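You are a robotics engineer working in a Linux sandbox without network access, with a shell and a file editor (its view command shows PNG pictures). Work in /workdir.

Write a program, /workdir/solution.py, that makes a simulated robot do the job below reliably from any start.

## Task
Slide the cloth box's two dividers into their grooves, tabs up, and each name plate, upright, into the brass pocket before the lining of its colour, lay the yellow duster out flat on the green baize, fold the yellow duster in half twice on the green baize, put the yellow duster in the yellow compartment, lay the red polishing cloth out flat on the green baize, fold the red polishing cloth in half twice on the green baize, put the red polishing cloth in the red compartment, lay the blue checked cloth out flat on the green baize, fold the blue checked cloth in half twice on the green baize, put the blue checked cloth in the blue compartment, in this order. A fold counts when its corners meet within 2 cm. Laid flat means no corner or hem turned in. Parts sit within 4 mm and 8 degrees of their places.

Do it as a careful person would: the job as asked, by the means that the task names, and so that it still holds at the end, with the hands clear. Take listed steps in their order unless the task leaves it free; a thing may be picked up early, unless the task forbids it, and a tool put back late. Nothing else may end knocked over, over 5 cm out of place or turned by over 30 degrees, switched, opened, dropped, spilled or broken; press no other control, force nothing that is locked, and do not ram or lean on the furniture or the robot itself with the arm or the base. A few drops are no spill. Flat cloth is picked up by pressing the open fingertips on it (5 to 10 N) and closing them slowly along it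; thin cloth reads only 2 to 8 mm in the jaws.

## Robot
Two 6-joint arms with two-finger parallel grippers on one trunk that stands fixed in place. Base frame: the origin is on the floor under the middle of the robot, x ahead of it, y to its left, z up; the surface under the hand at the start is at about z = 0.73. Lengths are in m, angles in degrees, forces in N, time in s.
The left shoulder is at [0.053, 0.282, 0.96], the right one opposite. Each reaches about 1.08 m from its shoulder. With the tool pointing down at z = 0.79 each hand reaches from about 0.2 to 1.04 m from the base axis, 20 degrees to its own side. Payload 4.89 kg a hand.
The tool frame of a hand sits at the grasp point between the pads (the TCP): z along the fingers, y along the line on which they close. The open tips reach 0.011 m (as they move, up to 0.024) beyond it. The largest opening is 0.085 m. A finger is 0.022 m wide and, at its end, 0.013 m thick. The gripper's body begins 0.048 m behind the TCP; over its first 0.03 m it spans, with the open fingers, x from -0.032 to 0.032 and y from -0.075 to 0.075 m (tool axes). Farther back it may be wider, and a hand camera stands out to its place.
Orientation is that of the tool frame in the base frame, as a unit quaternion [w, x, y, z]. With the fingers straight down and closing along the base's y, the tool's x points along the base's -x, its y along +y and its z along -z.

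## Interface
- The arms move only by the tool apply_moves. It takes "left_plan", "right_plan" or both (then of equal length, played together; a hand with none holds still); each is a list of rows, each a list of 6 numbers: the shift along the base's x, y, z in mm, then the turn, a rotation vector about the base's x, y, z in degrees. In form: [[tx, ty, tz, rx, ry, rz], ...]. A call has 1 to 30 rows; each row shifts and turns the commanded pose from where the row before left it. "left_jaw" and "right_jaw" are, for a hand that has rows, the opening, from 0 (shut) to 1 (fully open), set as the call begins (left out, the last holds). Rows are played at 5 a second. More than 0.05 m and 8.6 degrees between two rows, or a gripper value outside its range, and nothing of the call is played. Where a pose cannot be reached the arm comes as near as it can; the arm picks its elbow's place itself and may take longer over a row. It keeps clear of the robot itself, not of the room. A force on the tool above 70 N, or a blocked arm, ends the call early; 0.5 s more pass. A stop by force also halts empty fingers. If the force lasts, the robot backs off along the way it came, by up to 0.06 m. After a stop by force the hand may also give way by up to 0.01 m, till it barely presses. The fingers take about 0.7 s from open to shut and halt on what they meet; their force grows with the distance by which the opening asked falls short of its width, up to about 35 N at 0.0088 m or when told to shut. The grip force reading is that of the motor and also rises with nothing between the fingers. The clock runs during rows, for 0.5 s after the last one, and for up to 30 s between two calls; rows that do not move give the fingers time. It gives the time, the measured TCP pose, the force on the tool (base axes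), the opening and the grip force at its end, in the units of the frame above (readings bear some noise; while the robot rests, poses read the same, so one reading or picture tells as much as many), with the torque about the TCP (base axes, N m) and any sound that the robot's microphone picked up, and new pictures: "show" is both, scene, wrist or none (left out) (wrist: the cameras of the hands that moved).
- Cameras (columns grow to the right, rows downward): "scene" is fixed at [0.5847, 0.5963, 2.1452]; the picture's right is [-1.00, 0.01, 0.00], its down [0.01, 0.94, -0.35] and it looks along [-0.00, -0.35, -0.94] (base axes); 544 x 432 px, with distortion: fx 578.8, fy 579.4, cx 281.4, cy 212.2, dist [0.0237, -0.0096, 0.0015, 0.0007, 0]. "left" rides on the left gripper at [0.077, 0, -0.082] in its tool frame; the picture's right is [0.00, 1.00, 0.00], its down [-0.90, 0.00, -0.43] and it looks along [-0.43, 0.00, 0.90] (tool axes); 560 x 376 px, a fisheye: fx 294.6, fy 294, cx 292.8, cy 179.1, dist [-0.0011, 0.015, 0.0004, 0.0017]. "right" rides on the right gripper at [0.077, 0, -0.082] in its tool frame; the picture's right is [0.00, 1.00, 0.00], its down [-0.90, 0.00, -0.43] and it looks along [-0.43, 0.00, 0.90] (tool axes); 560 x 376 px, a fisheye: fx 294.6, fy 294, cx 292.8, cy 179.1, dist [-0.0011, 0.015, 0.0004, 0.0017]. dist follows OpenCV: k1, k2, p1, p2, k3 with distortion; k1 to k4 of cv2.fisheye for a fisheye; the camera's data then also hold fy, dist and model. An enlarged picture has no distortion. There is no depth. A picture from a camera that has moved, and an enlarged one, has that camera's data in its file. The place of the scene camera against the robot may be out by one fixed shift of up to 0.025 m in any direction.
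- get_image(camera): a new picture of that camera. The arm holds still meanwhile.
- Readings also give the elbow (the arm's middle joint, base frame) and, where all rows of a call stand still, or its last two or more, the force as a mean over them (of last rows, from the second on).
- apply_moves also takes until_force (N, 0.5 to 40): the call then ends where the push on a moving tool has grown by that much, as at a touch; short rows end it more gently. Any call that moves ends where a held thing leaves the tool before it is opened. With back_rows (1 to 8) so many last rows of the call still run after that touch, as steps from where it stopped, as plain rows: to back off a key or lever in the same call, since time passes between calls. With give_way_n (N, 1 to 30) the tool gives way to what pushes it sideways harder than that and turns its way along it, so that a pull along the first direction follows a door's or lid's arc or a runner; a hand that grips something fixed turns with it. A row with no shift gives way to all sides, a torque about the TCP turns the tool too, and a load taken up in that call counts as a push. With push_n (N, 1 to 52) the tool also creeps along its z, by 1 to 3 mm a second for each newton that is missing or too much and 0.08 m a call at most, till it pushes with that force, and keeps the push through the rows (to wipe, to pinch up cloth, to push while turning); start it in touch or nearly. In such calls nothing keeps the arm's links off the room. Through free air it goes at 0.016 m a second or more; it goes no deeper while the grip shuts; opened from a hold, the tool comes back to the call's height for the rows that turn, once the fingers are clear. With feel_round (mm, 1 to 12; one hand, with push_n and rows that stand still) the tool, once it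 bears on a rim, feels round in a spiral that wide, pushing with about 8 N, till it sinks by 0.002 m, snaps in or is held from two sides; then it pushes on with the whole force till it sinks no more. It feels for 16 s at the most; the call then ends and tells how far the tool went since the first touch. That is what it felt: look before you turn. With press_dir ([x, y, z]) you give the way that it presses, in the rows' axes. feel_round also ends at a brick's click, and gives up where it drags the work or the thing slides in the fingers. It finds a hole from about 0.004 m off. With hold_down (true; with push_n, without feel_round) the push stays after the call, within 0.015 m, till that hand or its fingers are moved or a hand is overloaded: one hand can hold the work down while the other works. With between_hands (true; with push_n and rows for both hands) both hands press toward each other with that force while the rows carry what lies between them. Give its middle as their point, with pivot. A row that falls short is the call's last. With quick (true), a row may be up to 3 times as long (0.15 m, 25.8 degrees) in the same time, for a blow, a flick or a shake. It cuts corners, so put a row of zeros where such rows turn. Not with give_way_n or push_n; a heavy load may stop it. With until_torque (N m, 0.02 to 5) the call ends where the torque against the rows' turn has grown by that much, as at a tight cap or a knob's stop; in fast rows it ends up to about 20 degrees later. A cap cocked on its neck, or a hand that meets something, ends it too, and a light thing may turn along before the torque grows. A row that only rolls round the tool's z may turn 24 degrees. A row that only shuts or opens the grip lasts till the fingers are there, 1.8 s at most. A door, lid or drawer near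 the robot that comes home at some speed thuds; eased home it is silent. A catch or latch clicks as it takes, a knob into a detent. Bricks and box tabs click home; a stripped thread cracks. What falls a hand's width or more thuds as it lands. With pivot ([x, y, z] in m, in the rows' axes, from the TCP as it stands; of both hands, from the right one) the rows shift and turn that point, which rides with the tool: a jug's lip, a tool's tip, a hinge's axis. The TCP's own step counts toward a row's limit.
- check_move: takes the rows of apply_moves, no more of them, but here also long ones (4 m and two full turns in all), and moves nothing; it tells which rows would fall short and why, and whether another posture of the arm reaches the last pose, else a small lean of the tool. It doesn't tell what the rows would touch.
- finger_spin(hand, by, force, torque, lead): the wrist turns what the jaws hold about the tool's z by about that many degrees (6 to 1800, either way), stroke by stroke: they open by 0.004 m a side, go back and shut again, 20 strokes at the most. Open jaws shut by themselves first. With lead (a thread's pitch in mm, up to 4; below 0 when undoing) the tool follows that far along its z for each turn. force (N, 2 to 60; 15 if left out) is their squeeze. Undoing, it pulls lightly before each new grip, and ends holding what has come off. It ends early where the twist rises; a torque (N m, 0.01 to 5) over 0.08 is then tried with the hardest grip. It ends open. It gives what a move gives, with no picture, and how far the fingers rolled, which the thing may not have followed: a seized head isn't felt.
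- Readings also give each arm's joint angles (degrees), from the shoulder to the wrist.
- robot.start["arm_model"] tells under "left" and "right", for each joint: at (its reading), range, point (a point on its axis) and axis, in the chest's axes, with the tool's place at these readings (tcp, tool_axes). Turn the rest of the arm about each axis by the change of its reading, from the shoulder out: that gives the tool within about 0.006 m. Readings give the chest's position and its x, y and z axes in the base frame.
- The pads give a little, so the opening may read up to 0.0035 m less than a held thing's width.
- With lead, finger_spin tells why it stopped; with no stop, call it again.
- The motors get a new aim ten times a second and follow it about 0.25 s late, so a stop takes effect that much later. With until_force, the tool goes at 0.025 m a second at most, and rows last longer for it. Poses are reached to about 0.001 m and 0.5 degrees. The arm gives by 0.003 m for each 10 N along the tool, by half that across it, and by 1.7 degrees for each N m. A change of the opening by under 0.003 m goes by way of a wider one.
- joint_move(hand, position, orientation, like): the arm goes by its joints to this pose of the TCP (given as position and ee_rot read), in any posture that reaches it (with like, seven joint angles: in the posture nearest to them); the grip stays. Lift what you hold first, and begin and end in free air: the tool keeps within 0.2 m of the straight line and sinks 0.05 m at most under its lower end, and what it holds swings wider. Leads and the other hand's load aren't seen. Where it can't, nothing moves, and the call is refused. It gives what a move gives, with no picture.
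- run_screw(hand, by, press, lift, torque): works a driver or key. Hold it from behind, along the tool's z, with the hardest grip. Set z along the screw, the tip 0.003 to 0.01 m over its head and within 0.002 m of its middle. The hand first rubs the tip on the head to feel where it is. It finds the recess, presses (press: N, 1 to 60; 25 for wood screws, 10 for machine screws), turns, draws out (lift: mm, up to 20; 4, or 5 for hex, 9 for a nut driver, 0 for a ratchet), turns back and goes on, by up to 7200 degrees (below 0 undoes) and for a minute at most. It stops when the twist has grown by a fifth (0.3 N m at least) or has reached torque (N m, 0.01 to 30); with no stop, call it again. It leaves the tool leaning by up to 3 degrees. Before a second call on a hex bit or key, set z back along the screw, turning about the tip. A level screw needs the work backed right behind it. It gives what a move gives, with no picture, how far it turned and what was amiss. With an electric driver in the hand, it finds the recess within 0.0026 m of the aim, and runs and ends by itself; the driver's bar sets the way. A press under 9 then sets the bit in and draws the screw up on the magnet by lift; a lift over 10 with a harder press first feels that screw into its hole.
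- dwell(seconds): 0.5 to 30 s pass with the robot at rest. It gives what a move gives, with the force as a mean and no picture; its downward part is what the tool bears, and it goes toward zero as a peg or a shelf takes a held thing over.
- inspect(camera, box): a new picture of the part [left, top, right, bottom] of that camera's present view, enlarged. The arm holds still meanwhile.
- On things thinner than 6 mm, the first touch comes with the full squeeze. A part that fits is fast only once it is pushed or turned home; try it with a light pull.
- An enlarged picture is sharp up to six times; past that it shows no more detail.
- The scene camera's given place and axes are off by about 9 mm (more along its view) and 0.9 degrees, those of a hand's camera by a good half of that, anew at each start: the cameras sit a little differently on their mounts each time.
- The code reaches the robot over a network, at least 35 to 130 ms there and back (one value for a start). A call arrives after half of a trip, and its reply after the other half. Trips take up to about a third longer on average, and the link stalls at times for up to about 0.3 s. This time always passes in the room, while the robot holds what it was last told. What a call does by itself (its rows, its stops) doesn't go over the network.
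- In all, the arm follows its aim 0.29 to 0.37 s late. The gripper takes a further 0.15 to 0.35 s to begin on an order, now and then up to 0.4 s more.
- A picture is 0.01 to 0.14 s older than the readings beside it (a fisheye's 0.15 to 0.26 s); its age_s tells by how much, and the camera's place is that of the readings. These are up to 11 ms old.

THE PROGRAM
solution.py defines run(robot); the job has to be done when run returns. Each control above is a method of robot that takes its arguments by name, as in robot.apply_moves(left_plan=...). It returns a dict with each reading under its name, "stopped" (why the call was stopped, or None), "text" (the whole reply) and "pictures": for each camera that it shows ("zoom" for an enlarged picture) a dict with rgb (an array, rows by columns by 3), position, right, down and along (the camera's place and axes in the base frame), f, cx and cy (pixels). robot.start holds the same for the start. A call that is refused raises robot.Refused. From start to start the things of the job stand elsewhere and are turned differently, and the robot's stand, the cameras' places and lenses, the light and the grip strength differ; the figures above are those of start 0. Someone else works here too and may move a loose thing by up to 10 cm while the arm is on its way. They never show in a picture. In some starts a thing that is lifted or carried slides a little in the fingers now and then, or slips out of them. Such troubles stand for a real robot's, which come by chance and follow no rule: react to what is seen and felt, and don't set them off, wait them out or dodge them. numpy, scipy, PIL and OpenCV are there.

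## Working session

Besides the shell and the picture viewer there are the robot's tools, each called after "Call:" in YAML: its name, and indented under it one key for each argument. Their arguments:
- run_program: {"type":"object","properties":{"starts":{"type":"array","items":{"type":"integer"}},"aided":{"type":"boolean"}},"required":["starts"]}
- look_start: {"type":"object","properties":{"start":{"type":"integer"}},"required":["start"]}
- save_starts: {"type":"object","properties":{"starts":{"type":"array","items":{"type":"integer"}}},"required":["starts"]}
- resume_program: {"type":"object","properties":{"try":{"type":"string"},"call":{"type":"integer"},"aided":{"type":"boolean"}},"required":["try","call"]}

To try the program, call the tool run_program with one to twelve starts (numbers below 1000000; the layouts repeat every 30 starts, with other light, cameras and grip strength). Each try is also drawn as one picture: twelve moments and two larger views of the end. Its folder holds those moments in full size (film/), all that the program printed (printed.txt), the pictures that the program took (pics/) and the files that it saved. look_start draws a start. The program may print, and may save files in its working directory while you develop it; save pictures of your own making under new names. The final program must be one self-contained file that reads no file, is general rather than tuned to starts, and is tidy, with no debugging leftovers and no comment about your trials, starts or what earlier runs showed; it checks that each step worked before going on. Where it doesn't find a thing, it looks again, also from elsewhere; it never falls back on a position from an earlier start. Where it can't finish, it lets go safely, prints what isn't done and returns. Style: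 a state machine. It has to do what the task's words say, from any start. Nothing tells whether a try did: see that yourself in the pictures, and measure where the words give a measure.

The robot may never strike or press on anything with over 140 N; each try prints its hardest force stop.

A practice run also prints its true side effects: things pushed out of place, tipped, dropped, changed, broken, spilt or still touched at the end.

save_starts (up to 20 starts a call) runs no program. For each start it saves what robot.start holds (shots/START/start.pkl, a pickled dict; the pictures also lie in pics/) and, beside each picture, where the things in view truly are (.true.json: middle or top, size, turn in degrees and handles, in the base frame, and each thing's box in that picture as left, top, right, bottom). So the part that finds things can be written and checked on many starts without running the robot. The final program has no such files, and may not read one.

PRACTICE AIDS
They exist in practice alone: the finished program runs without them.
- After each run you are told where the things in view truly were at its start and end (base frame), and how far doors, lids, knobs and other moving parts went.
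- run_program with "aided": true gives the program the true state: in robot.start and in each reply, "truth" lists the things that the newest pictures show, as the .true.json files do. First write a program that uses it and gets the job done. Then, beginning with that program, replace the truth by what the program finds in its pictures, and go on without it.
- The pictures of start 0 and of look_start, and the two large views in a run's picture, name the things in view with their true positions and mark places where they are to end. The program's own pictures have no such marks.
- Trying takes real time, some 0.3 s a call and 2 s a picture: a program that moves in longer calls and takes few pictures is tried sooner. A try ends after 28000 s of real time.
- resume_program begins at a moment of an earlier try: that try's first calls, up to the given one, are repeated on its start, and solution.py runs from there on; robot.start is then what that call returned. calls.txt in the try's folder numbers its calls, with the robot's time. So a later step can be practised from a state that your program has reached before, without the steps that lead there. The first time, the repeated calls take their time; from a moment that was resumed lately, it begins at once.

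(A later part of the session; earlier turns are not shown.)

```bash
cd /workdir; cat src/z_job.py; cat dev/t_cloth.py
```

```text
# ---------------------------------------------------------------- the job

CLOTHS = {"yellow": "yellow duster", "red": "red polishing cloth", "blue": "blue checked cloth"}
MOST_SETBACKS = 25
MOST_LAYS = 45
MOST_SEARCHES = 20
# The gaps between a fold's corners above which it is mended a first, a second and a last time.
ON_BAIZE = (0.009, 0.014, 0.017)
IN_BOX = (0.016, 0.018, 0.018)
# What the measuring can raise on a picture that does not show what was expected.
MISREADINGS = (ValueError, LookupError, cv2.error)


class State(Enum):
    SURVEY = auto()
    NEXT = auto()
    TAKE = auto()
    GAUGE = auto()
    INSERT = auto()
    PRESS = auto()
    SEARCH = auto()
    PICK_UP = auto()
    HAND_OVER = auto()
    LAY_DOWN = auto()
    FETCH = auto()
    SPREAD = auto()
    FOLD_ONCE = auto()
    CHECK_STRIP = auto()
    FOLD_TWICE = auto()
    CHECK_PACKET = auto()
    STOW = auto()
    CHECK_STOWED = auto()
    RECOVER = auto()
    GIVE_UP = auto()
    LEAVE = auto()
    DONE = auto()


# The check that tells, after a trouble in a state, whether the folds are still good.
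CHECKED_AGAIN = {State.CHECK_STRIP: State.CHECK_STRIP, State.FOLD_TWICE: State.CHECK_STRIP,
                 State.CHECK_PACKET: State.CHECK_PACKET, State.STOW: State.CHECK_PACKET,
                 State.CHECK_STOWED: State.CHECK_STOWED}


class Job:
    """The state machine: each state has a method of its name, which gives the next state."""

    def __init__(self, robot):
        self.body = body = Body(robot)
        self.table = table = Table(body)
        self.box = Box(body, table)
        slotted_block, plate_block = SlottedBlock(body, table), PlateBlock(body, table)
        dividers = [divider("first divider"), divider("second divider")]
        plates = [plate(colour) for colour in COLOURS]
        self.holders = [self.box, slotted_block, plate_block]
        self.blocks = {**dict.fromkeys(dividers, slotted_block), **dict.fromkeys(plates, plate_block)}
        self.cloths = [Cloth(name, colour, body, table, self.box) for colour, name in CLOTHS.items()]
        self.to_do = dividers + plates + self.cloths
        self.fitter = self.folder = self.found = None
        self.setbacks = self.searches = 0
        self.fallback, self.wedged = State.FETCH, False

    @property
    def thing(self):
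        return self.to_do[0]

    def run(self):
        state = State.SURVEY
        while state is not State.DONE:
            dbg("STATE", state.name, self.to_do and self.thing.name)  #DBG
            try:
                state = getattr(self, state.name.lower())()
            except (Trouble, self.body.robot.Refused, *MISREADINGS) as trouble:
                state = self.after_trouble(state, trouble)

    def after_trouble(self, state, trouble):
        print(f"{state.name}: {trouble}")
        dbg("TROUBLE", state.name, trouble)  #DBG
        self.setbacks += 1
        if state is not State.RECOVER:
            self.fallback = self.fallback_from(state, trouble)
        if state in (State.GIVE_UP, State.LEAVE):
            return State.LEAVE if state is State.GIVE_UP else State.DONE
        return State.RECOVER if self.setbacks <= MOST_SETBACKS else State.GIVE_UP

    def fallback_from(self, state, trouble):
        """Where the work on a cloth goes on after a trouble."""
        if isinstance(trouble, Astray):
            return State.FETCH
        if state in CHECKED_AGAIN and self.setbacks % 5:
            return CHECKED_AGAIN[state]
        return State.FETCH if state in (State.FETCH, State.STOW, State.CHECK_STOWED) else State.SPREAD

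    def finished(self):
        self.to_do.pop(0)
        self.setbacks = self.searches = 0
        return State.NEXT

    def survey(self):
        self.table.survey()
        views = self.table.overview()
        for holder in self.holders:
            holder.spot(views)
        self.box.locate()
        for cloth in self.cloths:
            cloth.spot(views)
        return State.NEXT

    def next(self):
        self.fitter = self.folder = None
        if not self.to_do:
            return State.LEAVE
        if isinstance(self.thing, Cloth):
            return State.FETCH
        self.fitter = Retriever(self.body, self.table, self.box, self.thing)
        return State.TAKE

    def free_seats(self):
        if self.thing.colour in self.box.pockets:
            return [self.box.pockets[self.thing.colour]]
        return [groove for groove in self.box.grooves
                if all(np.linalg.norm(groove.p - seat.p) > 0.01 for seat in self.box.parts.values())]

    def take(self):
        block = self.blocks[self.thing]
        block.stock(block.locate(), [part for part in self.to_do if self.blocks.get(part) is block])
        if self.thing not in block.parts:
            raise Astray(f"the {self.thing.name} is not in the {block.name}")
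        self.fitter.take(block, self.free_seats())
        return State.GAUGE if self.fitter.grasp.width > self.thing.thickness else State.INSERT

    def gauge(self):
        self.fitter.gauge()
        return State.INSERT if self.fitter.sits_well() else State.LAY_DOWN

    def insert(self):
        self.fitter.approach()
        if not self.fitter.insert():
            raise Trouble(f"the {self.thing.name} did not go in")
        return State.PRESS

    def press(self):
        height = self.fitter.press_home()
        self.wedged = height > 0.002
        if not -0.0055 < height <= 0.002:
            raise Astray(f"the {self.thing.name} is not home in its seat")
        self.box.parts[self.thing] = self.fitter.grasp.seat
        self.box.put(self.box.place)
        dbg("SEATED", self.thing.name, height)  #DBG
        return self.finished()

    def search(self):
        self.searches += 1
        if self.searches > MOST_SEARCHES:
            return State.GIVE_UP
        self.blocks[self.thing].give(self.thing)
        lower_hand = min((self.body.pose(hand).p for hand in HANDS), key=lambda point: point[2])
        finder = Finder(self.body, self.table, self.box, self.thing, self.searches)
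        self.found = finder.find(at(lower_hand, self.table.level + 0.02), (0.0, 0.0, 0.0, 0.15)[self.searches % 4])
        if not self.found:
            return State.TAKE
        if not self.wedged and self.fitter.is_in_seat(self.found[0]):
            return State.PRESS
        return State.PICK_UP

    def pick_up(self):
        place, top_known = self.found
        seats, self.wedged = self.free_seats() if top_known else [], False
        if not self.fitter.pick_up(place, seats):
            self.fitter.nudge(place)
            return State.SEARCH
        return State.GAUGE if self.fitter.grasp.seat else State.HAND_OVER

    def hand_over(self):
        other = self.fitter.taking_over(self.fitter.grasp, self.free_seats())
        if not other:
            return State.LAY_DOWN
        self.fitter.hand_over(other)
        return State.GAUGE

    def lay_down(self):
        self.fitter.lay_down()
        return State.SEARCH

    def fetch(self):
        cloth = self.thing
        cloth.trail(cloth.catch(cloth.find()))
        return State.SPREAD

    def spread(self):
        cloth = self.thing
        outline, _ = cloth.look()
        if cloth.is_open(outline):
            tips, missing = outline.squared()
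            if missing.max() < 0.005:
                dbg_outline("flat", outline, tips, "flat")  #DBG
                dbg("FLAT", cloth.tried)  #DBG
                self.folder = Folder(cloth, outline)
                return State.FOLD_ONCE
            dbg_outline("ear", outline, tips, "ear")  #DBG
            dbg("ear", missing)  #DBG
            if cloth.tried[-2:] != ["corner"] * 2 and cloth.smooth(tips[np.argmax(missing)], missing.max()):
                return State.SPREAD
        if len(cloth.tried) > MOST_LAYS:
            return State.GIVE_UP
        cloth.spread(outline)
        return State.SPREAD

    def matched(self, measure, mend, limits):
        """Measure a fold, and mend it while its gap is over each limit in turn; tells whether the last one is kept."""
        gap = measure()
        for limit in limits:
            if not limit < gap < 0.05:
                break
            mend()
            gap, before = measure(), gap
            if before < gap <= limits[-1]:
                break
        return gap <= limits[-1]

    def fold_once(self):
        self.folder.fold_once()
        return State.CHECK_STRIP

    def check_strip(self):
        return State.FOLD_TWICE if self.matched(self.folder.first_gap, self.folder.match_first, ON_BAIZE) else State.SPREAD

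    def fold_twice(self):
        self.folder.fold_twice()
        return State.CHECK_PACKET

    def check_packet(self):
        return State.STOW if self.matched(self.folder.second_gap, self.folder.match_second, ON_BAIZE) else State.SPREAD

    def stow(self):
        self.folder.stow()
        return State.CHECK_STOWED

    def check_stowed(self):
        if not self.matched(self.folder.stowed_gap, self.folder.match_second, IN_BOX):
            if _S.get("lenient"): dbg("BADSTOW"); return self.finished()  #DBG
            raise Astray(f"the {self.thing.name} does not lie well in its compartment")
        return self.finished()

    def recover(self):
        body = self.body
        if not self.box.place:
            return State.SURVEY
        if isinstance(self.thing, Cloth):
            self.thing.put_down()
            return self.fallback
        if self.fitter.is_held():
            body.shift({self.fitter.hand: 0.05 * UP}, step=0.01)
            return State.GAUGE if self.fitter.grasp.seat and self.setbacks % 4 else State.LAY_DOWN
        for hand in HANDS:
            if body.loaded(hand):
                body.stay([hand], 1, jaw=body.opening(hand) + 0.012)
            body.follow({hand: [self.table.raised(hand, body.pose(hand))]}, step=0.02)
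        self.table.untangle()
        return State.TAKE if self.thing in self.blocks[self.thing].parts and self.setbacks % 2 else State.SEARCH

    def give_up(self):
        print("Not done:", ", ".join(thing.name for thing in self.to_do))
        if isinstance(self.thing, Cloth):
            self.thing.put_down()
        elif self.fitter and self.fitter.is_held():
            self.fitter.lay_down()
        return State.LEAVE

    def leave(self):
        for hand in filter(self.body.loaded, HANDS):
            self.table.set_down(hand)
        self.table.send({hand: self.table.waiting_pose(hand) for hand in HANDS}, {hand: WIDEST for hand in HANDS})
        return State.DONE


def run(robot):
    Job(robot).run()
from fake import *
import time,dbg as D
from multiprocessing import Pool
_lb=L.Single.left_behind; L.Single.left_behind=lambda *a: 0*_lb(*a)
def one(n):
    job,T=make2(n); R=job.body.robot; m=job.table.middle; out=[]; box=job.box
    box.parts=dict(zip(job.to_do[:5],box.grooves+[box.pockets[c] for c in COLOURS])); box.put(box.place)
    L.dbg=lambda *a: out.append(a[1][0]+str(round(a[3]))+'/'+str(round(float(np.linalg.norm(a[4][0]))))) if a[0]=='carry' else None
    L.dbg_outline=lambda *a:None
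    sq=lambda x0,x1,y0,y1:np.array([(x0,y0),(x1,y0),(x1,y1),(x0,y1)])+m+[-0.012*(n%30 in(7,16,28)),0]
    for c in job.cloths:
        def world(*a): R.polys=[(c.colour,sq(*a))]
        try:
            world(-0.136,0.136,-0.136,0.136); o,_=c.look(); assert c.is_open(o) or n in(7,16,28); tips,_=o.squared()
            if c.colour=='red':
                for k in range(4):
                    try: c.smooth(tips[k],0.01)
                    except Trouble as e: out.append(f'!ear{k}')
            f=Folder(c,o)
            if c.colour=='red': f.fold_once()
            world(0,0.136,-0.136,0.136); g=f.first_gap()
            if c.colour=='red':
                try: f.match_first()
                except Trouble as e: out.append('!drag')
            f.fold_twice(); world(0,0.136,*((0,0.136) if f.end==0 else (-0.136,0))); g2=f.second_gap(); f.match_second(); R.polys=[]; f.stow(); pc=box.compartment(c.colour).p; R.polys=[(c.colour,rectangle(0.068,0.068,0,pc)[:,:2])]; g3=f.stowed_gap(); f.match_second(); out.append('g3=%.0f'%(g3*1000))
            assert max(g,g2)<0.01,(g,g2)
        except (Trouble,AssertionError) as e: out.append(f'!!{c.colour} {e}')
    return f'{n} {np.round(m,2)} t{R.t:.0f} '+' | '.join(out)
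with Pool(2) as p:
    for l in p.map(one,[int(a) for a in sys.argv[1:]] or range(30)): print(l)
```

```bash
cd /workdir; cat src/g_cloth.py src/f_pair.py
```

```text
# ---------------------------------------------------------------- a cloth

SIDE_LENGTH = 0.272
HEM_INSET = 0.008
END_INSET = 0.016
HEM_BEYOND_TIPS = 0.038
# The fingertips' way as they turn a strip's end over: the share of the way, their height and their lean.
TURNING = ((0.07, 0.03, 0), (0.26, 0.07, -12), (0.5, 0.088, -28), (0.79, 0.066, -40), (0.96, 0.026, -40), (1, 0.012, -40))
# The fingertips' way as they lift a folded cloth (into it, up) and as they lay it down (from the compartment's middle, up).
LIFTING = ((0.02, 0.05), (0.07, 0.13), (0.08, 0.22))
LAYING = ((-0.058, 0.22), (-0.058, 0.145), (-0.08, 0.118), (-0.04, 0.092), (0.008, 0.042), (0.022, 0.017), (0.04, 0.015))
LEAVING = ((0.05, 0.04), (0.03, 0.1), (-0.04, 0.14))

Hold = namedtuple("Hold", "kind a b inward")


def squareness(corner):
    """How much a bend of the outline looks like one of the cloth's own corners, from 0 to 1."""
    shortest = min(length for _, length in corner.legs)
    return float(np.exp(-((corner.angle - 92) / 20) ** 2 - (corner.blunt / 0.015) ** 2) * min(1, shortest / 0.05))


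def on_hem(kind, a, b, inward):
    """The hold of a hem by its two ends."""
    way = unit(b - a)
    inward = across(way) * np.sign(across(way) @ inward)
    return Hold(kind, a + END_INSET * way + HEM_INSET * inward, b - END_INSET * way + HEM_INSET * inward, inward)


def holds(outline, rng):
    """Ways to take hold of a cloth that is not yet flat, each with how promising it is."""
    for p, q in combinations(outline.corners, 2):
        way, length = unit(q.tip - p.tip), np.linalg.norm(q.tip - p.tip)
        (u, _), (p_in, _) = sorted(p.legs, key=lambda leg: -leg[0] @ way)
        (v, _), (q_in, _) = sorted(q.legs, key=lambda leg: leg[0] @ way)
        straight = min(u @ way, -v @ way) > np.cos(np.radians(18)) and p_in @ q_in > 0
        score = min(squareness(p), squareness(q)) * np.exp(-((length - SIDE_LENGTH + 0.004) / 0.018) ** 2)
        if straight and score > 0.15:
            hold = on_hem("hem", p.tip, q.tip, p_in + q_in)
            yield 3 + score + 0.3 * hold.inward[0] + rng.uniform(0, 0.15), hold
    for p, q in sides(outline.quadrilateral()) if outline.area > 0.045 else ():
        ends = [outline.corner_near(point, 0.02) for point in (p, q)]
        score = sum(squareness(end) for end in ends if end) / 2 + rng.uniform(0, 0.3)
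        if 0.21 < np.linalg.norm(q - p) < 0.3:
            yield 1.3 + score, on_hem("side", p, q, outline.middle - p)
    for corner in outline.corners:
        for (u, run), (v, other) in (corner.legs, corner.legs[::-1]):
            if run > 0.12 and squareness(corner) > 0.1:
                score = squareness(corner) * rng.uniform(0.3, 0.6) + 6 * min(run, 0.22) + 4 * min(other, 0.15) - 0.6
                yield score, on_hem("leg", corner.tip, corner.tip + u * min(run, rng.uniform(0.2, 0.25)), v)
    for angle in rng.uniform(0, 180, 6):
        reach = outline.points @ toward(angle)
        a, b = (p + 0.018 * unit(outline.middle - p) for p in outline.points[[np.argmin(reach), np.argmax(reach)]])
        yield 0.65 + np.linalg.norm(a - b), Hold("span", a, b, None)


class Cloth:
    """One cloth, and the moves that lay it out."""

    def __init__(self, name, colour, body, table, box):
        self.name, self.colour, self.body, self.table, self.box = name, colour, body, table, box
        self.pair = Pair(body, table)
        self.rng = np.random.default_rng(0)
        self.middle = None
        self.tried = []
        self.missed = False

    def outline(self, views, plan):
        allowed = ~self.box.lining(self.colour, plan)
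        return Outline(patch_of(self.colour, views, plan, [self.table.visible(view, plan) & allowed for view in views]), plan)

    def spot(self, views):
        """Search the table for it in these views."""
        low, high = self.table.bounds
        try:
            outline = self.outline(views, Plan(low - 0.03, high + 0.03, self.table.level + 0.01, 0.003))
            self.middle = outline.middle if outline.area > 0.0015 else None
        except Astray:
            self.middle = None

    def find(self):
        """Its outline from near; if it is not where it was last seen, search the table and look again."""
        for ahead in (0.0, 0.15, -0.06, None):
            if self.middle is not None:
                views = self.table.close_views(at(self.middle, self.table.level), 0.35, 0.14)
                with suppress(Astray):
                    outline = self.outline(views, Plan(self.middle - 0.22, self.middle + 0.22, self.table.level + 0.008, 0.001))
                    if outline.area > (0.004 if ahead == 0 else 0.0012):
                        return outline
            if ahead is not None:
                self.spot(self.table.overview(ahead))
        raise Trouble(f"the {self.name} was not found")

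    def look(self, height=0.002):
        """Its outline on the baize, and the views of both hands that show it."""
        middle = self.table.middle
        self.pair.to_lookout()
        views = [self.body.look(hand) for hand in HANDS]
        if not self.box.fit(views):
            self.box.locate()
            self.pair.to_lookout()
        outline = self.outline(views, Plan(middle - (0.22, 0.27), middle + (0.22, 0.27), self.table.level + height, 0.001))
        self.middle = outline.middle
        if outline.area < 0.004 or outline.cut_off(views):
            raise Astray(f"the {self.name} is not on the baize")
        return outline, views

    def is_open(self, outline):
        """Whether it lies on the baize at its full size, but perhaps for a small corner."""
        tips, missing = outline.squared()
        dbg("open?", round(outline.area, 4), np.array([np.linalg.norm(a - b) for a, b in sides(tips)]), missing, round(outline.straying(tips), 4), (np.abs(tips - self.table.middle) - BAIZE_HALF).max(0))  #DBG
        return (outline.area > 0.0704 - 1.5 * missing.max() ** 2 and min(np.linalg.norm(a - b) for a, b in sides(tips)) > SIDE_LENGTH - 0.011
                and outline.straying(tips) < max(0.011, missing.max()) and missing.max() < 0.032
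                and np.all(np.abs(tips - self.table.middle) < np.array(BAIZE_HALF) + 0.013))

    def smooth(self, tip, missing):
        """Unroll a corner that is turned in: draw it inward, and stroke it out again; tells whether there was room.

        A large or stubborn one is first rubbed inward, which loosens the roll.
        """
        way, rubbing = unit(np.sign(tip - self.middle)), missing > 0.01 or self.tried[-1:] == ["corner"]
        far = 2 * missing + (0.06 if rubbing else 0.05)
        pin, width = tip - way * min(far, 0.085), min(far - 0.005, 0.08)
        single = handiest(self.body, self.table, pin, way, width)
        if not single:
            return False
        self.tried.append("corner")
        roll = tip - way * (missing + 0.008)
        if rubbing and single.tips(roll, 0.002):
            single.touch(roll)
            self.body.drag({single.hand: -way * min(missing + 0.01, 0.03)})
        single.stroke(pin, 0.032, 0.008, width)
        return True

    def ends(self, outline):
        """Places to pinch a heap at, as (point, way into it); those farthest from its middle tend to come first."""
        picks = {int(np.argmax(outline.points @ toward(angle))) for angle in range(0, 360, 20)}
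        ends = sorted(outline.points[list(picks)],
                      key=lambda p: -np.linalg.norm(p - outline.middle) * self.rng.uniform(0.85, 1.15))
        places = [(p + 0.022 * unit(outline.middle - p), unit(outline.middle - p)) for p in ends]
        places += [(outline.middle, toward(angle)) for angle in (0, 90)]
        return [(point, way) for point, way in places
                if all(self.table.supports([point - way * PINCH / 2, point + way * PINCH / 2], 0.003))]

    def catch(self, outline):
        """Pinch a heap by an end with one hand; gives the hand."""
        body, table = self.body, self.table
        for point, inward in self.ends(outline):
            options = []
            for hand, quarter in product(HANDS, (90, -90)):
                single = Single(body, table, hand, inward, quarter)
                poses = [single.tips(point, height, 2, PINCH) for height in (0.1, 0.025, 0.01)]
                options.append((single.awkwardness(poses) - 60 * SIDE[hand] * (point[1] - table.middle[1] / 2), hand, poses))
            cost, hand, poses = min(options, key=lambda option: option[0])
            if cost == np.inf:
                continue
            dbg_outline("heap", outline, [point])  #DBG
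            table.bring(hand, poses[0], PINCH, onward=[Pose(table.at(0, -0.18 * SIDE[hand]))])
            body.travel({hand: poses[1:2]}, step=0.03)
            body.shift({hand: -0.032 * UP}, step=0.005, until_force=4)
            body.press([hand])
            body.sweep({hand: -inward}, PINCH, 0)
            body.shift({hand: 0.06 * UP})
            if not body.loaded(hand):
                raise Trouble("the heap was not caught")
            return hand
        raise Trouble("there is no room to take hold of the heap")

    def trail(self, hand):
        """Let the cloth hang from one hand, and trail it across the baize."""
        body, table, side = self.body, self.table, SIDE[hand]
        here = body.pose(hand)
        table.make_way(hand, Pose(table.at(0, -0.18 * side)))
        marks = [table.at(-0.02, 0.19 * side, 0.39), table.at(-0.02, 0.17 * side, 0.3),
                 table.at(-0.02, -0.08 * side, 0.07), table.at(-0.02, -0.15 * side, 0.04)]
        path = [body.stance(hand, at(here.p, table.level + 0.39), body.arms[hand].yaw(here))]
        body.travel({hand: path + [body.stance(hand, mark) for mark in marks]})
        body.stay([hand], 1, jaw=0.02)
        body.shift({hand: [0, -0.03 * side, 0]})
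        body.shift({hand: 0.08 * UP})

    def put_down(self):
        """Free the hands; if one has the cloth up in the air, it lays it on the baize first."""
        body, level = self.body, self.table.level
        holding = [hand for hand in HANDS if body.loaded(hand) and body.pose(hand).p[2] > level + 0.12][:1]
        others = [hand for hand in HANDS if hand not in holding]
        body.stay(others, 1, jaw=0.03)
        for hand in others:
            body.follow({hand: [self.table.raised(hand, body.pose(hand))]})
        self.table.untangle()
        for hand in holding:
            self.trail(hand)

    def hanging(self, stand):
        slack = max(stand.span - 0.02, 0.09)
        return [stand.moved(height=0.06), stand.moved(height=0.2, span=slack),
                Stand(self.table.middle[0] - 0.11, self.table.middle[1], 0.29, 90, slack)]

    def spread(self, outline):
        """Make one attempt to lay the cloth flat, by the most promising hold that the hands can take."""
        def promise(entry):
            score, hold = entry
            return score - (0.8 if outline.area < 0.06 else 0.1) * self.tried[-3:].count(hold.kind) ** 2 / 2

        promising = [entry for entry in holds(outline, self.rng) if promise(entry) > -1 and outline.area > 0.016]
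        for _, hold in sorted(promising, key=promise, reverse=True):
            for stand in sorted((Stand.on(hold.a, hold.b), Stand.on(hold.b, hold.a)), key=lambda s: abs(s.angle - 90)):
                if self.missed and hold.inward is not None:
                    stand = stand._replace(tilt=3 * np.sign(hold.inward @ stand.front))
                if self.pair.prepare(stand, self.hanging(stand)):
                    dbg_outline(self.colour, outline, [hold.a, hold.b], hold.kind)  #DBG
                    dbg("hold", hold.kind, np.array(stand), self.missed)  #DBG
                    self.tried.append(hold.kind)
                    return self.lay(hold, stand)
        self.tried.append("heap")
        return self.trail(self.catch(outline))

    def landing(self, span, whole_hem):
        """The farthest stand at which a held edge can be let go, with room left to iron it or to take it again."""
        pair, (x, y) = self.pair, self.table.middle
        for far in np.arange(0.106 if whole_hem else 0.09, 0, -0.003):
            end = Stand(x + far, y, 0.01, 90, span)
            if whole_hem:
                roomy = far < 0.078 or pair.ironing(end, toward(0), 0.023)[1]
            else:
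                roomy = far < 0.05 or pair.plan([end.moved((0.025, 0), height=0)], [PINCH])
            if roomy and pair.plan([end], [LOOSE + SPARE / 2]):
                break
        return end

    def lay(self, hold, stand):
        """Pinch at a stand, let the cloth hang taut between the hands, and trail it down on the baize."""
        pair = self.pair
        scooping, self.missed = self.missed, True
        pair.pinch(stand, hold.inward if scooping else None)
        *lift, hang = self.hanging(stand)
        pair.move(lift, step=0.05)
        self.missed = False
        pair.leans = None
        pair.move([hang], step=0.05, rest=2)
        span = max(pair.stretch(), stand.span) - 0.006
        dbg("taut", stand.span, span)  #DBG
        whole_hem = hold.kind in ("hem", "side", "leg") and 0.21 < span < 0.26
        end = self.landing(span, whole_hem)
        back = self.table.near - 0.02 if whole_hem else self.table.middle[0] - 0.155
        pair.move([end._replace(x=back, height=0.28), end._replace(x=back, height=0.235),
                   end.moved((-0.065, 0), height=0.04), end], step=0.04)
        pair.let_go(end, toward(0))
        if whole_hem:
            pair.iron(end, toward(0))
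# ---------------------------------------------------------------- both hands on a cloth

LEANS = sorted(product(range(-30, 50, 10), repeat=2), key=lambda leans: leans[0] ** 2 + leans[1] ** 2)
LOOSE = 0.018
SPARE = 0.008
PINCH = 0.044


class Stand(namedtuple("Stand", "x y height angle span tilt", defaults=[0.0])):
    """A place of the two hands side by side, their fingers closing across the line between them.

    x, y is the middle between the fingertips, height their height over the table, angle the
    heading from the right to the left, and tilt how far the fingers point to the pair's front.
    """

    @staticmethod
    def on(left, right, height=0.0):
        return Stand(*(left + right)[:2] / 2, height, 90 + wrap(heading(left - right) - 90),
                     np.linalg.norm((left - right)[:2]))

    @property
    def middle(self):
        return np.array([self.x, self.y])

    @property
    def front(self):
        return toward(self.angle - 90)

    def point(self, hand):
        return self.middle + toward(self.angle) * SIDE[hand] * self.span / 2

    def moved(self, by=(0.0, 0.0), **changes):
        return self._replace(x=self.x + by[0], y=self.y + by[1], **changes)

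    def toward(self, other, share):
        return Stand(*(np.array(self) + share * (np.array(other) - self)))


class Pair:
    """The two hands working together on the table."""

    def __init__(self, body, table):
        self.body, self.table = body, table
        self.leans = None

    def present(self):
        left, right = (self.body.pose(hand)([0, 0, tip_reach(0)]) for hand in HANDS)
        return Stand.on(left, right, (left[2] + right[2]) / 2 - self.table.level)

    def hand_at(self, hand, stand, lean, opening):
        """A hand's pose at a stand, leaning so far outward; off the table it tilts as need be."""
        inward = stand.angle - (180 if hand == "left" else 0)
        point = at(stand.point(hand), self.table.level + stand.height)
        for more in (0,) if stand.height < 0.002 else (0, 12, -12, 24, -24, 36, -36):
            r = turn(at(-toward(stand.angle), 0) * (stand.tilt + more)) @ pointing(inward, lean, inward)
            pose = tips_at(point, r, opening)
            if self.body.reaches(hand, pose) and (stand.height > 0.1 or self.body.room(pose, opening) > 0.004):
                return pose
        return None

    def unbroken(self, hand, poses):
        """Whether the wrist can go from each of these poses to the next without turning the long way round."""
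        return np.all(np.abs(np.diff([self.body.arms[hand].yaw(pose) for pose in poses])) < 150)

    def plan(self, stands, openings, leans=None):
        """The least leans with which both hands can take these stands, and their poses there; or None."""
        known = {}

        def path(hand, lean):
            if (hand, lean) not in known:
                poses = list(takewhile(bool, (self.hand_at(hand, s, lean, w) for s, w in zip(stands, openings))))
                known[hand, lean] = poses if len(poses) == len(stands) and self.unbroken(hand, poses) else None
            return known[hand, lean]

        for left, right in ([leans] if leans else []) + LEANS:
            if path("left", left) and path("right", right):
                paths = {"left": path("left", left), "right": path("right", right)}
                if all(self.body.clearance(dict(zip(HANDS, poses))) > 0.003 for poses in zip(*paths.values())):
                    return (left, right), paths
        return None

    def route(self, stands, opening=0.0, start=None, leans=None):
        """The leans and paths that take the hands from start through these stands, or None."""
        marks = []
        for last, stand in zip([start or self.present(), *stands], stands):
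            count = int(abs(stand.angle - last.angle) // 30) + 1
            marks += [last.toward(stand, (k + 1) / count) for k in range(count)]
        planned = self.plan(marks, [opening] * len(marks), leans)
        if planned:
            return planned
        paths = {hand: [] for hand in HANDS}
        for mark in marks:
            planned = self.plan([mark], [opening], leans if mark.height < 0.07 else None)
            if planned is None:
                return None
            for hand in HANDS:
                paths[hand] += planned[1][hand]
        return (planned[0], paths) if all(self.unbroken(hand, paths[hand]) for hand in HANDS) else None

    def on_table(self, stand):
        """The stand and opening for a pinch in which no finger comes down beyond the table's near edge."""
        inward = stand.front * np.sign(stand.front[0])
        beyond = self.table.near + 0.004 - min(stand.point(hand)[0] for hand in HANDS) + inward[0] * PINCH / 2
        narrowing = np.clip(beyond / max(inward[0], 0.3), 0, PINCH / 2)
        return stand.moved(inward * narrowing / 2), PINCH - narrowing

    def prepare(self, stand, onward):
        """Choose leans for a pinch at a stand; tells whether the hands can get there and go on from it."""
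        stand, opening = self.on_table(stand)
        planned = abs(stand.angle - 90) < 115 and opening > 0.027 and self.plan([stand, stand], [opening, 0])
        route = planned and self.route([stand.moved(height=0.09), stand, *onward], leans=planned[0])
        if route and self.body.passable({hand: [pose.shifted([0, -0.006 * SIDE[hand], 0]) for pose in path]
                                         for hand, path in route[1].items()}):
            self.leans = planned[0]
            return True
        return False

    def move(self, stands, opening=0.0, brisk=False, **how):
        """Go through stands, keeping the present leans where that can be done."""
        route = self.route(stands, opening, leans=self.leans)
        if route is None:
            raise Trouble("the two hands cannot go that way together")
        self.leans, paths = route
        (self.body.hurry if brisk else self.body.travel)(paths, **how)

    def to_lookout(self):
        """Bring the empty hands over the baize, each camera over its half."""
        here, there = self.present(), Stand(*self.table.middle, 0.27, 90, 0.19)
        wide = {hand: WIDEST for hand in HANDS}
        route = here.span < 0.4 and self.route([here.moved(height=max(here.height, 0.11)), there])
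        if route and self.body.passable(route[1]):
            self.body.hurry(route[1], jaws=wide, rest=2)
        else:
            self.table.send({hand: path[0] for hand, path in self.plan([there], [0])[1].items()}, jaws=wide, rest=2)
        self.leans = None

    def pinch(self, stand, inward=None):
        """Pinch at a stand. Given the way into the cloth, the inner fingers pin it and the outer ones scoop."""
        (stand, opening), leans = self.on_table(stand), self.leans
        self.move([stand.moved(height=0.09)], opening, brisk=True, jaws={hand: opening for hand in HANDS}, rest=1)
        self.leans = leans
        self.move([stand.moved(height=0.02), stand.moved(height=0.0005)], opening, step=0.025)
        if inward is None:
            self.body.pinch(HANDS)
        else:
            self.body.press(HANDS)
            self.body.sweep({hand: -inward for hand in HANDS}, opening, 0)
        if not all(self.body.loaded(hand) for hand in HANDS):
            raise Trouble("the cloth was not caught by both hands")

    def stretch(self):
        """Draw the hands apart until the cloth is taut; gives their span."""
        if self.body.shift({hand: [0, 0.1 * SIDE[hand], 0] for hand in HANDS}, step=0.005, until_force=2):
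            raise Trouble("the cloth did not come taut between the hands")
        return self.present().span

    def let_go(self, stand, way):
        """Ease the fingers open, and draw them off so that what they held falls that way."""
        self.body.stay(HANDS, 1, jaw=LOOSE)
        offs = [stand.moved(way * far, height=stand.height + 0.025) for far in (0.03, 0.02, 0.01, 0.0)]
        roomy = (off for off in offs if self.plan([stand.toward(off, 0.5), off], [LOOSE + SPARE] * 2))
        self.move([next(roomy, offs[-1])], LOOSE, step=0.013)

    def ironing(self, stand, way, width):
        """The stand from which to iron a hem that was laid down at another, and the plan for a stroke so wide."""
        start = stand.moved(-0.014 * way, height=0.0005, tilt=0.0)
        return start, self.plan([start, start.moved(way * width / 2)], [0, width], self.leans)

    def iron(self, stand, way):
        """Pin the cloth with the rear fingers, and stroke the front ones out over its hem as far as there is room."""
        for width in (0.034, 0.028, 0.023, 0.017, 0.011):
            start, planned = self.ironing(stand, way, width)
            if planned:
                self.leans = planned[0]
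                self.move([start.moved(height=0.035)], jaws={hand: 0 for hand in HANDS}, rest=1)
                self.move([start], step=0.015)
                self.body.press(HANDS)
                self.body.sweep({hand: way for hand in HANDS}, 0, width)
                self.body.shift({hand: 0.04 * UP for hand in HANDS})
                return

    def drag(self, points, shifts):
        """Slide the uppermost cloth at a left and a right point by these shifts; tells whether that was in reach."""
        start, end = Stand.on(*points), Stand.on(*points + shifts)
        planned = self.plan([start, end], [0, 0])
        if not planned:
            return False
        self.move([start.moved(height=0.09)], brisk=True, jaws={hand: 0 for hand in HANDS}, rest=1)
        self.leans = planned[0]
        self.move([start.moved(height=0.02), start.moved(height=0.002)], step=0.025)
        self.body.drag(dict(zip(HANDS, shifts)))
        return True


# ---------------------------------------------------------------- one hand on a cloth

BITE = 0.032
THICKEST_GRIP = 0.0072


class Single:
    """One hand working on the table, its fingers closing along a given way."""

    def __init__(self, body, table, hand, way, quarter, floor=0.0):
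        """quarter is the hand's yaw counted from the way, 90 or -90; floor is the height of what the cloth lies on."""
        self.body, self.table, self.hand = body, table, hand
        self.way, self.quarter, self.level = way, quarter, table.level + floor

    def tips(self, point, height, lean=0.0, opening=0.0):
        """The pose with the fingertips over a point, pointing along the way by lean; None if it cannot be taken."""
        for roll in (0, 10, -10, 20, -20, 30, -30):
            r = turn(at(self.way, 0) * roll) @ pointing(heading(self.way) + self.quarter, lean, heading(self.way))
            pose = tips_at(at(point, self.level + height), r, opening)
            if self.body.reaches(self.hand, pose) and self.body.room(pose, opening) > 0.003:
                return pose
        return None

    def awkwardness(self, poses):
        """How far the poses lean and turn the wrist; infinite if they cannot be taken one after the other."""
        if not all(poses):
            return np.inf
        arm = self.body.arms[self.hand]
        yaws = np.array([arm.yaw(pose) - arm.heading(pose) for pose in poses])
        if np.any(np.abs(np.diff(yaws)) > 170):
            return np.inf
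        return np.mean([abs(pose.r[2, 0]) for pose in poses]) * 200 + np.abs(yaws).max() / 10

    def over_edge(self, edge, layers):
        """The poses that bring the open fingers down on an edge that the way leads into, the outer one on the table."""
        return [self.tips(edge + self.way * (BITE - PINCH / 2), height, straddling(layers, PINCH), PINCH)
                for height in (0.1, 0.025, 0.001)]

    def scoop(self, edge, layers):
        """Pin the cloth with the inner finger, and scoop all layers of its edge up against it with the outer one.

        A thick grip is a wad that leaves some layers loose: that is stroked out, and the edge is taken a little off.
        """
        body, hand = self.body, self.hand
        self.table.bring(hand, self.over_edge(edge, layers)[0], PINCH, rest=1)
        for aside in (0.0, 0.007, -0.007):
            down = self.over_edge(edge + across(self.way) * aside + self.way * aside / 2, layers)[1:]
            if not all(down):
                break
            body.travel({hand: down}, step=0.025)
            body.press([hand])
            body.sweep({hand: -self.way}, PINCH, 0, layers)
            dbg("grip", "scoop", body.opening(hand))  #DBG
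            if body.loaded(hand) and body.opening(hand) < THICKEST_GRIP:
                return
            body.sweep({hand: -self.way}, 0, PINCH, layers)
            body.shift({hand: 0.025 * UP})
        raise Trouble("the cloth's edge was not caught")

    def let_go(self):
        self.body.stay([self.hand], 1, jaw=0.022)
        self.body.shift({self.hand: at(self.way * 0.036, 0.022)}, step=0.013)

    def touch(self, point, opening=0.0):
        """Bear down with one fingertip at a point, and the other one that far on along the way."""
        body, hand = self.body, self.hand
        above, *down = (self.tips(point + self.way * opening / 2, height, 0, opening) for height in (0.035, 0.015, 0.002))
        if not (above and all(down)):
            raise Trouble("the hand cannot come down on that part of the cloth")
        if body.is_at(hand, above, 0.09, 50):
            body.travel({hand: [above]}, jaws={hand: opening}, rest=1)
        else:
            self.table.bring(hand, above, opening, rest=1)
        body.travel({hand: down}, step=0.02)
        body.press([hand])

    def stroke(self, point, *openings):
        """Pin the cloth at a point with one finger, and stroke along the way with the other, from opening to opening."""
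        self.touch(point, openings[0])
        for first, last in zip(openings, openings[1:]):
            self.body.sweep({self.hand: self.way}, first, last)
        self.body.shift({self.hand: 0.04 * UP})


def handiest(body, table, point, way, opening=0.0, floor=0.0):
    """The hand, and its turn, that works most easily at a point with its fingers closing along a way; or None."""
    def cost(single):
        poses = [single.tips(point + way * opening * share, height, 0, opening * 2 * share)
                 for share, height in ((0, 0.1), (0, 0.002), (0.25, 0.002), (0.5, 0.002), (0.5, 0.04))]
        return single.awkwardness(poses) - 60 * SIDE[single.hand] * (point[1] - table.middle[1] / 2)

    best = min((Single(body, table, hand, way, quarter, floor) for hand, quarter in product(HANDS, (90, -90))), key=cost)
    return best if cost(best) < np.inf else None
```

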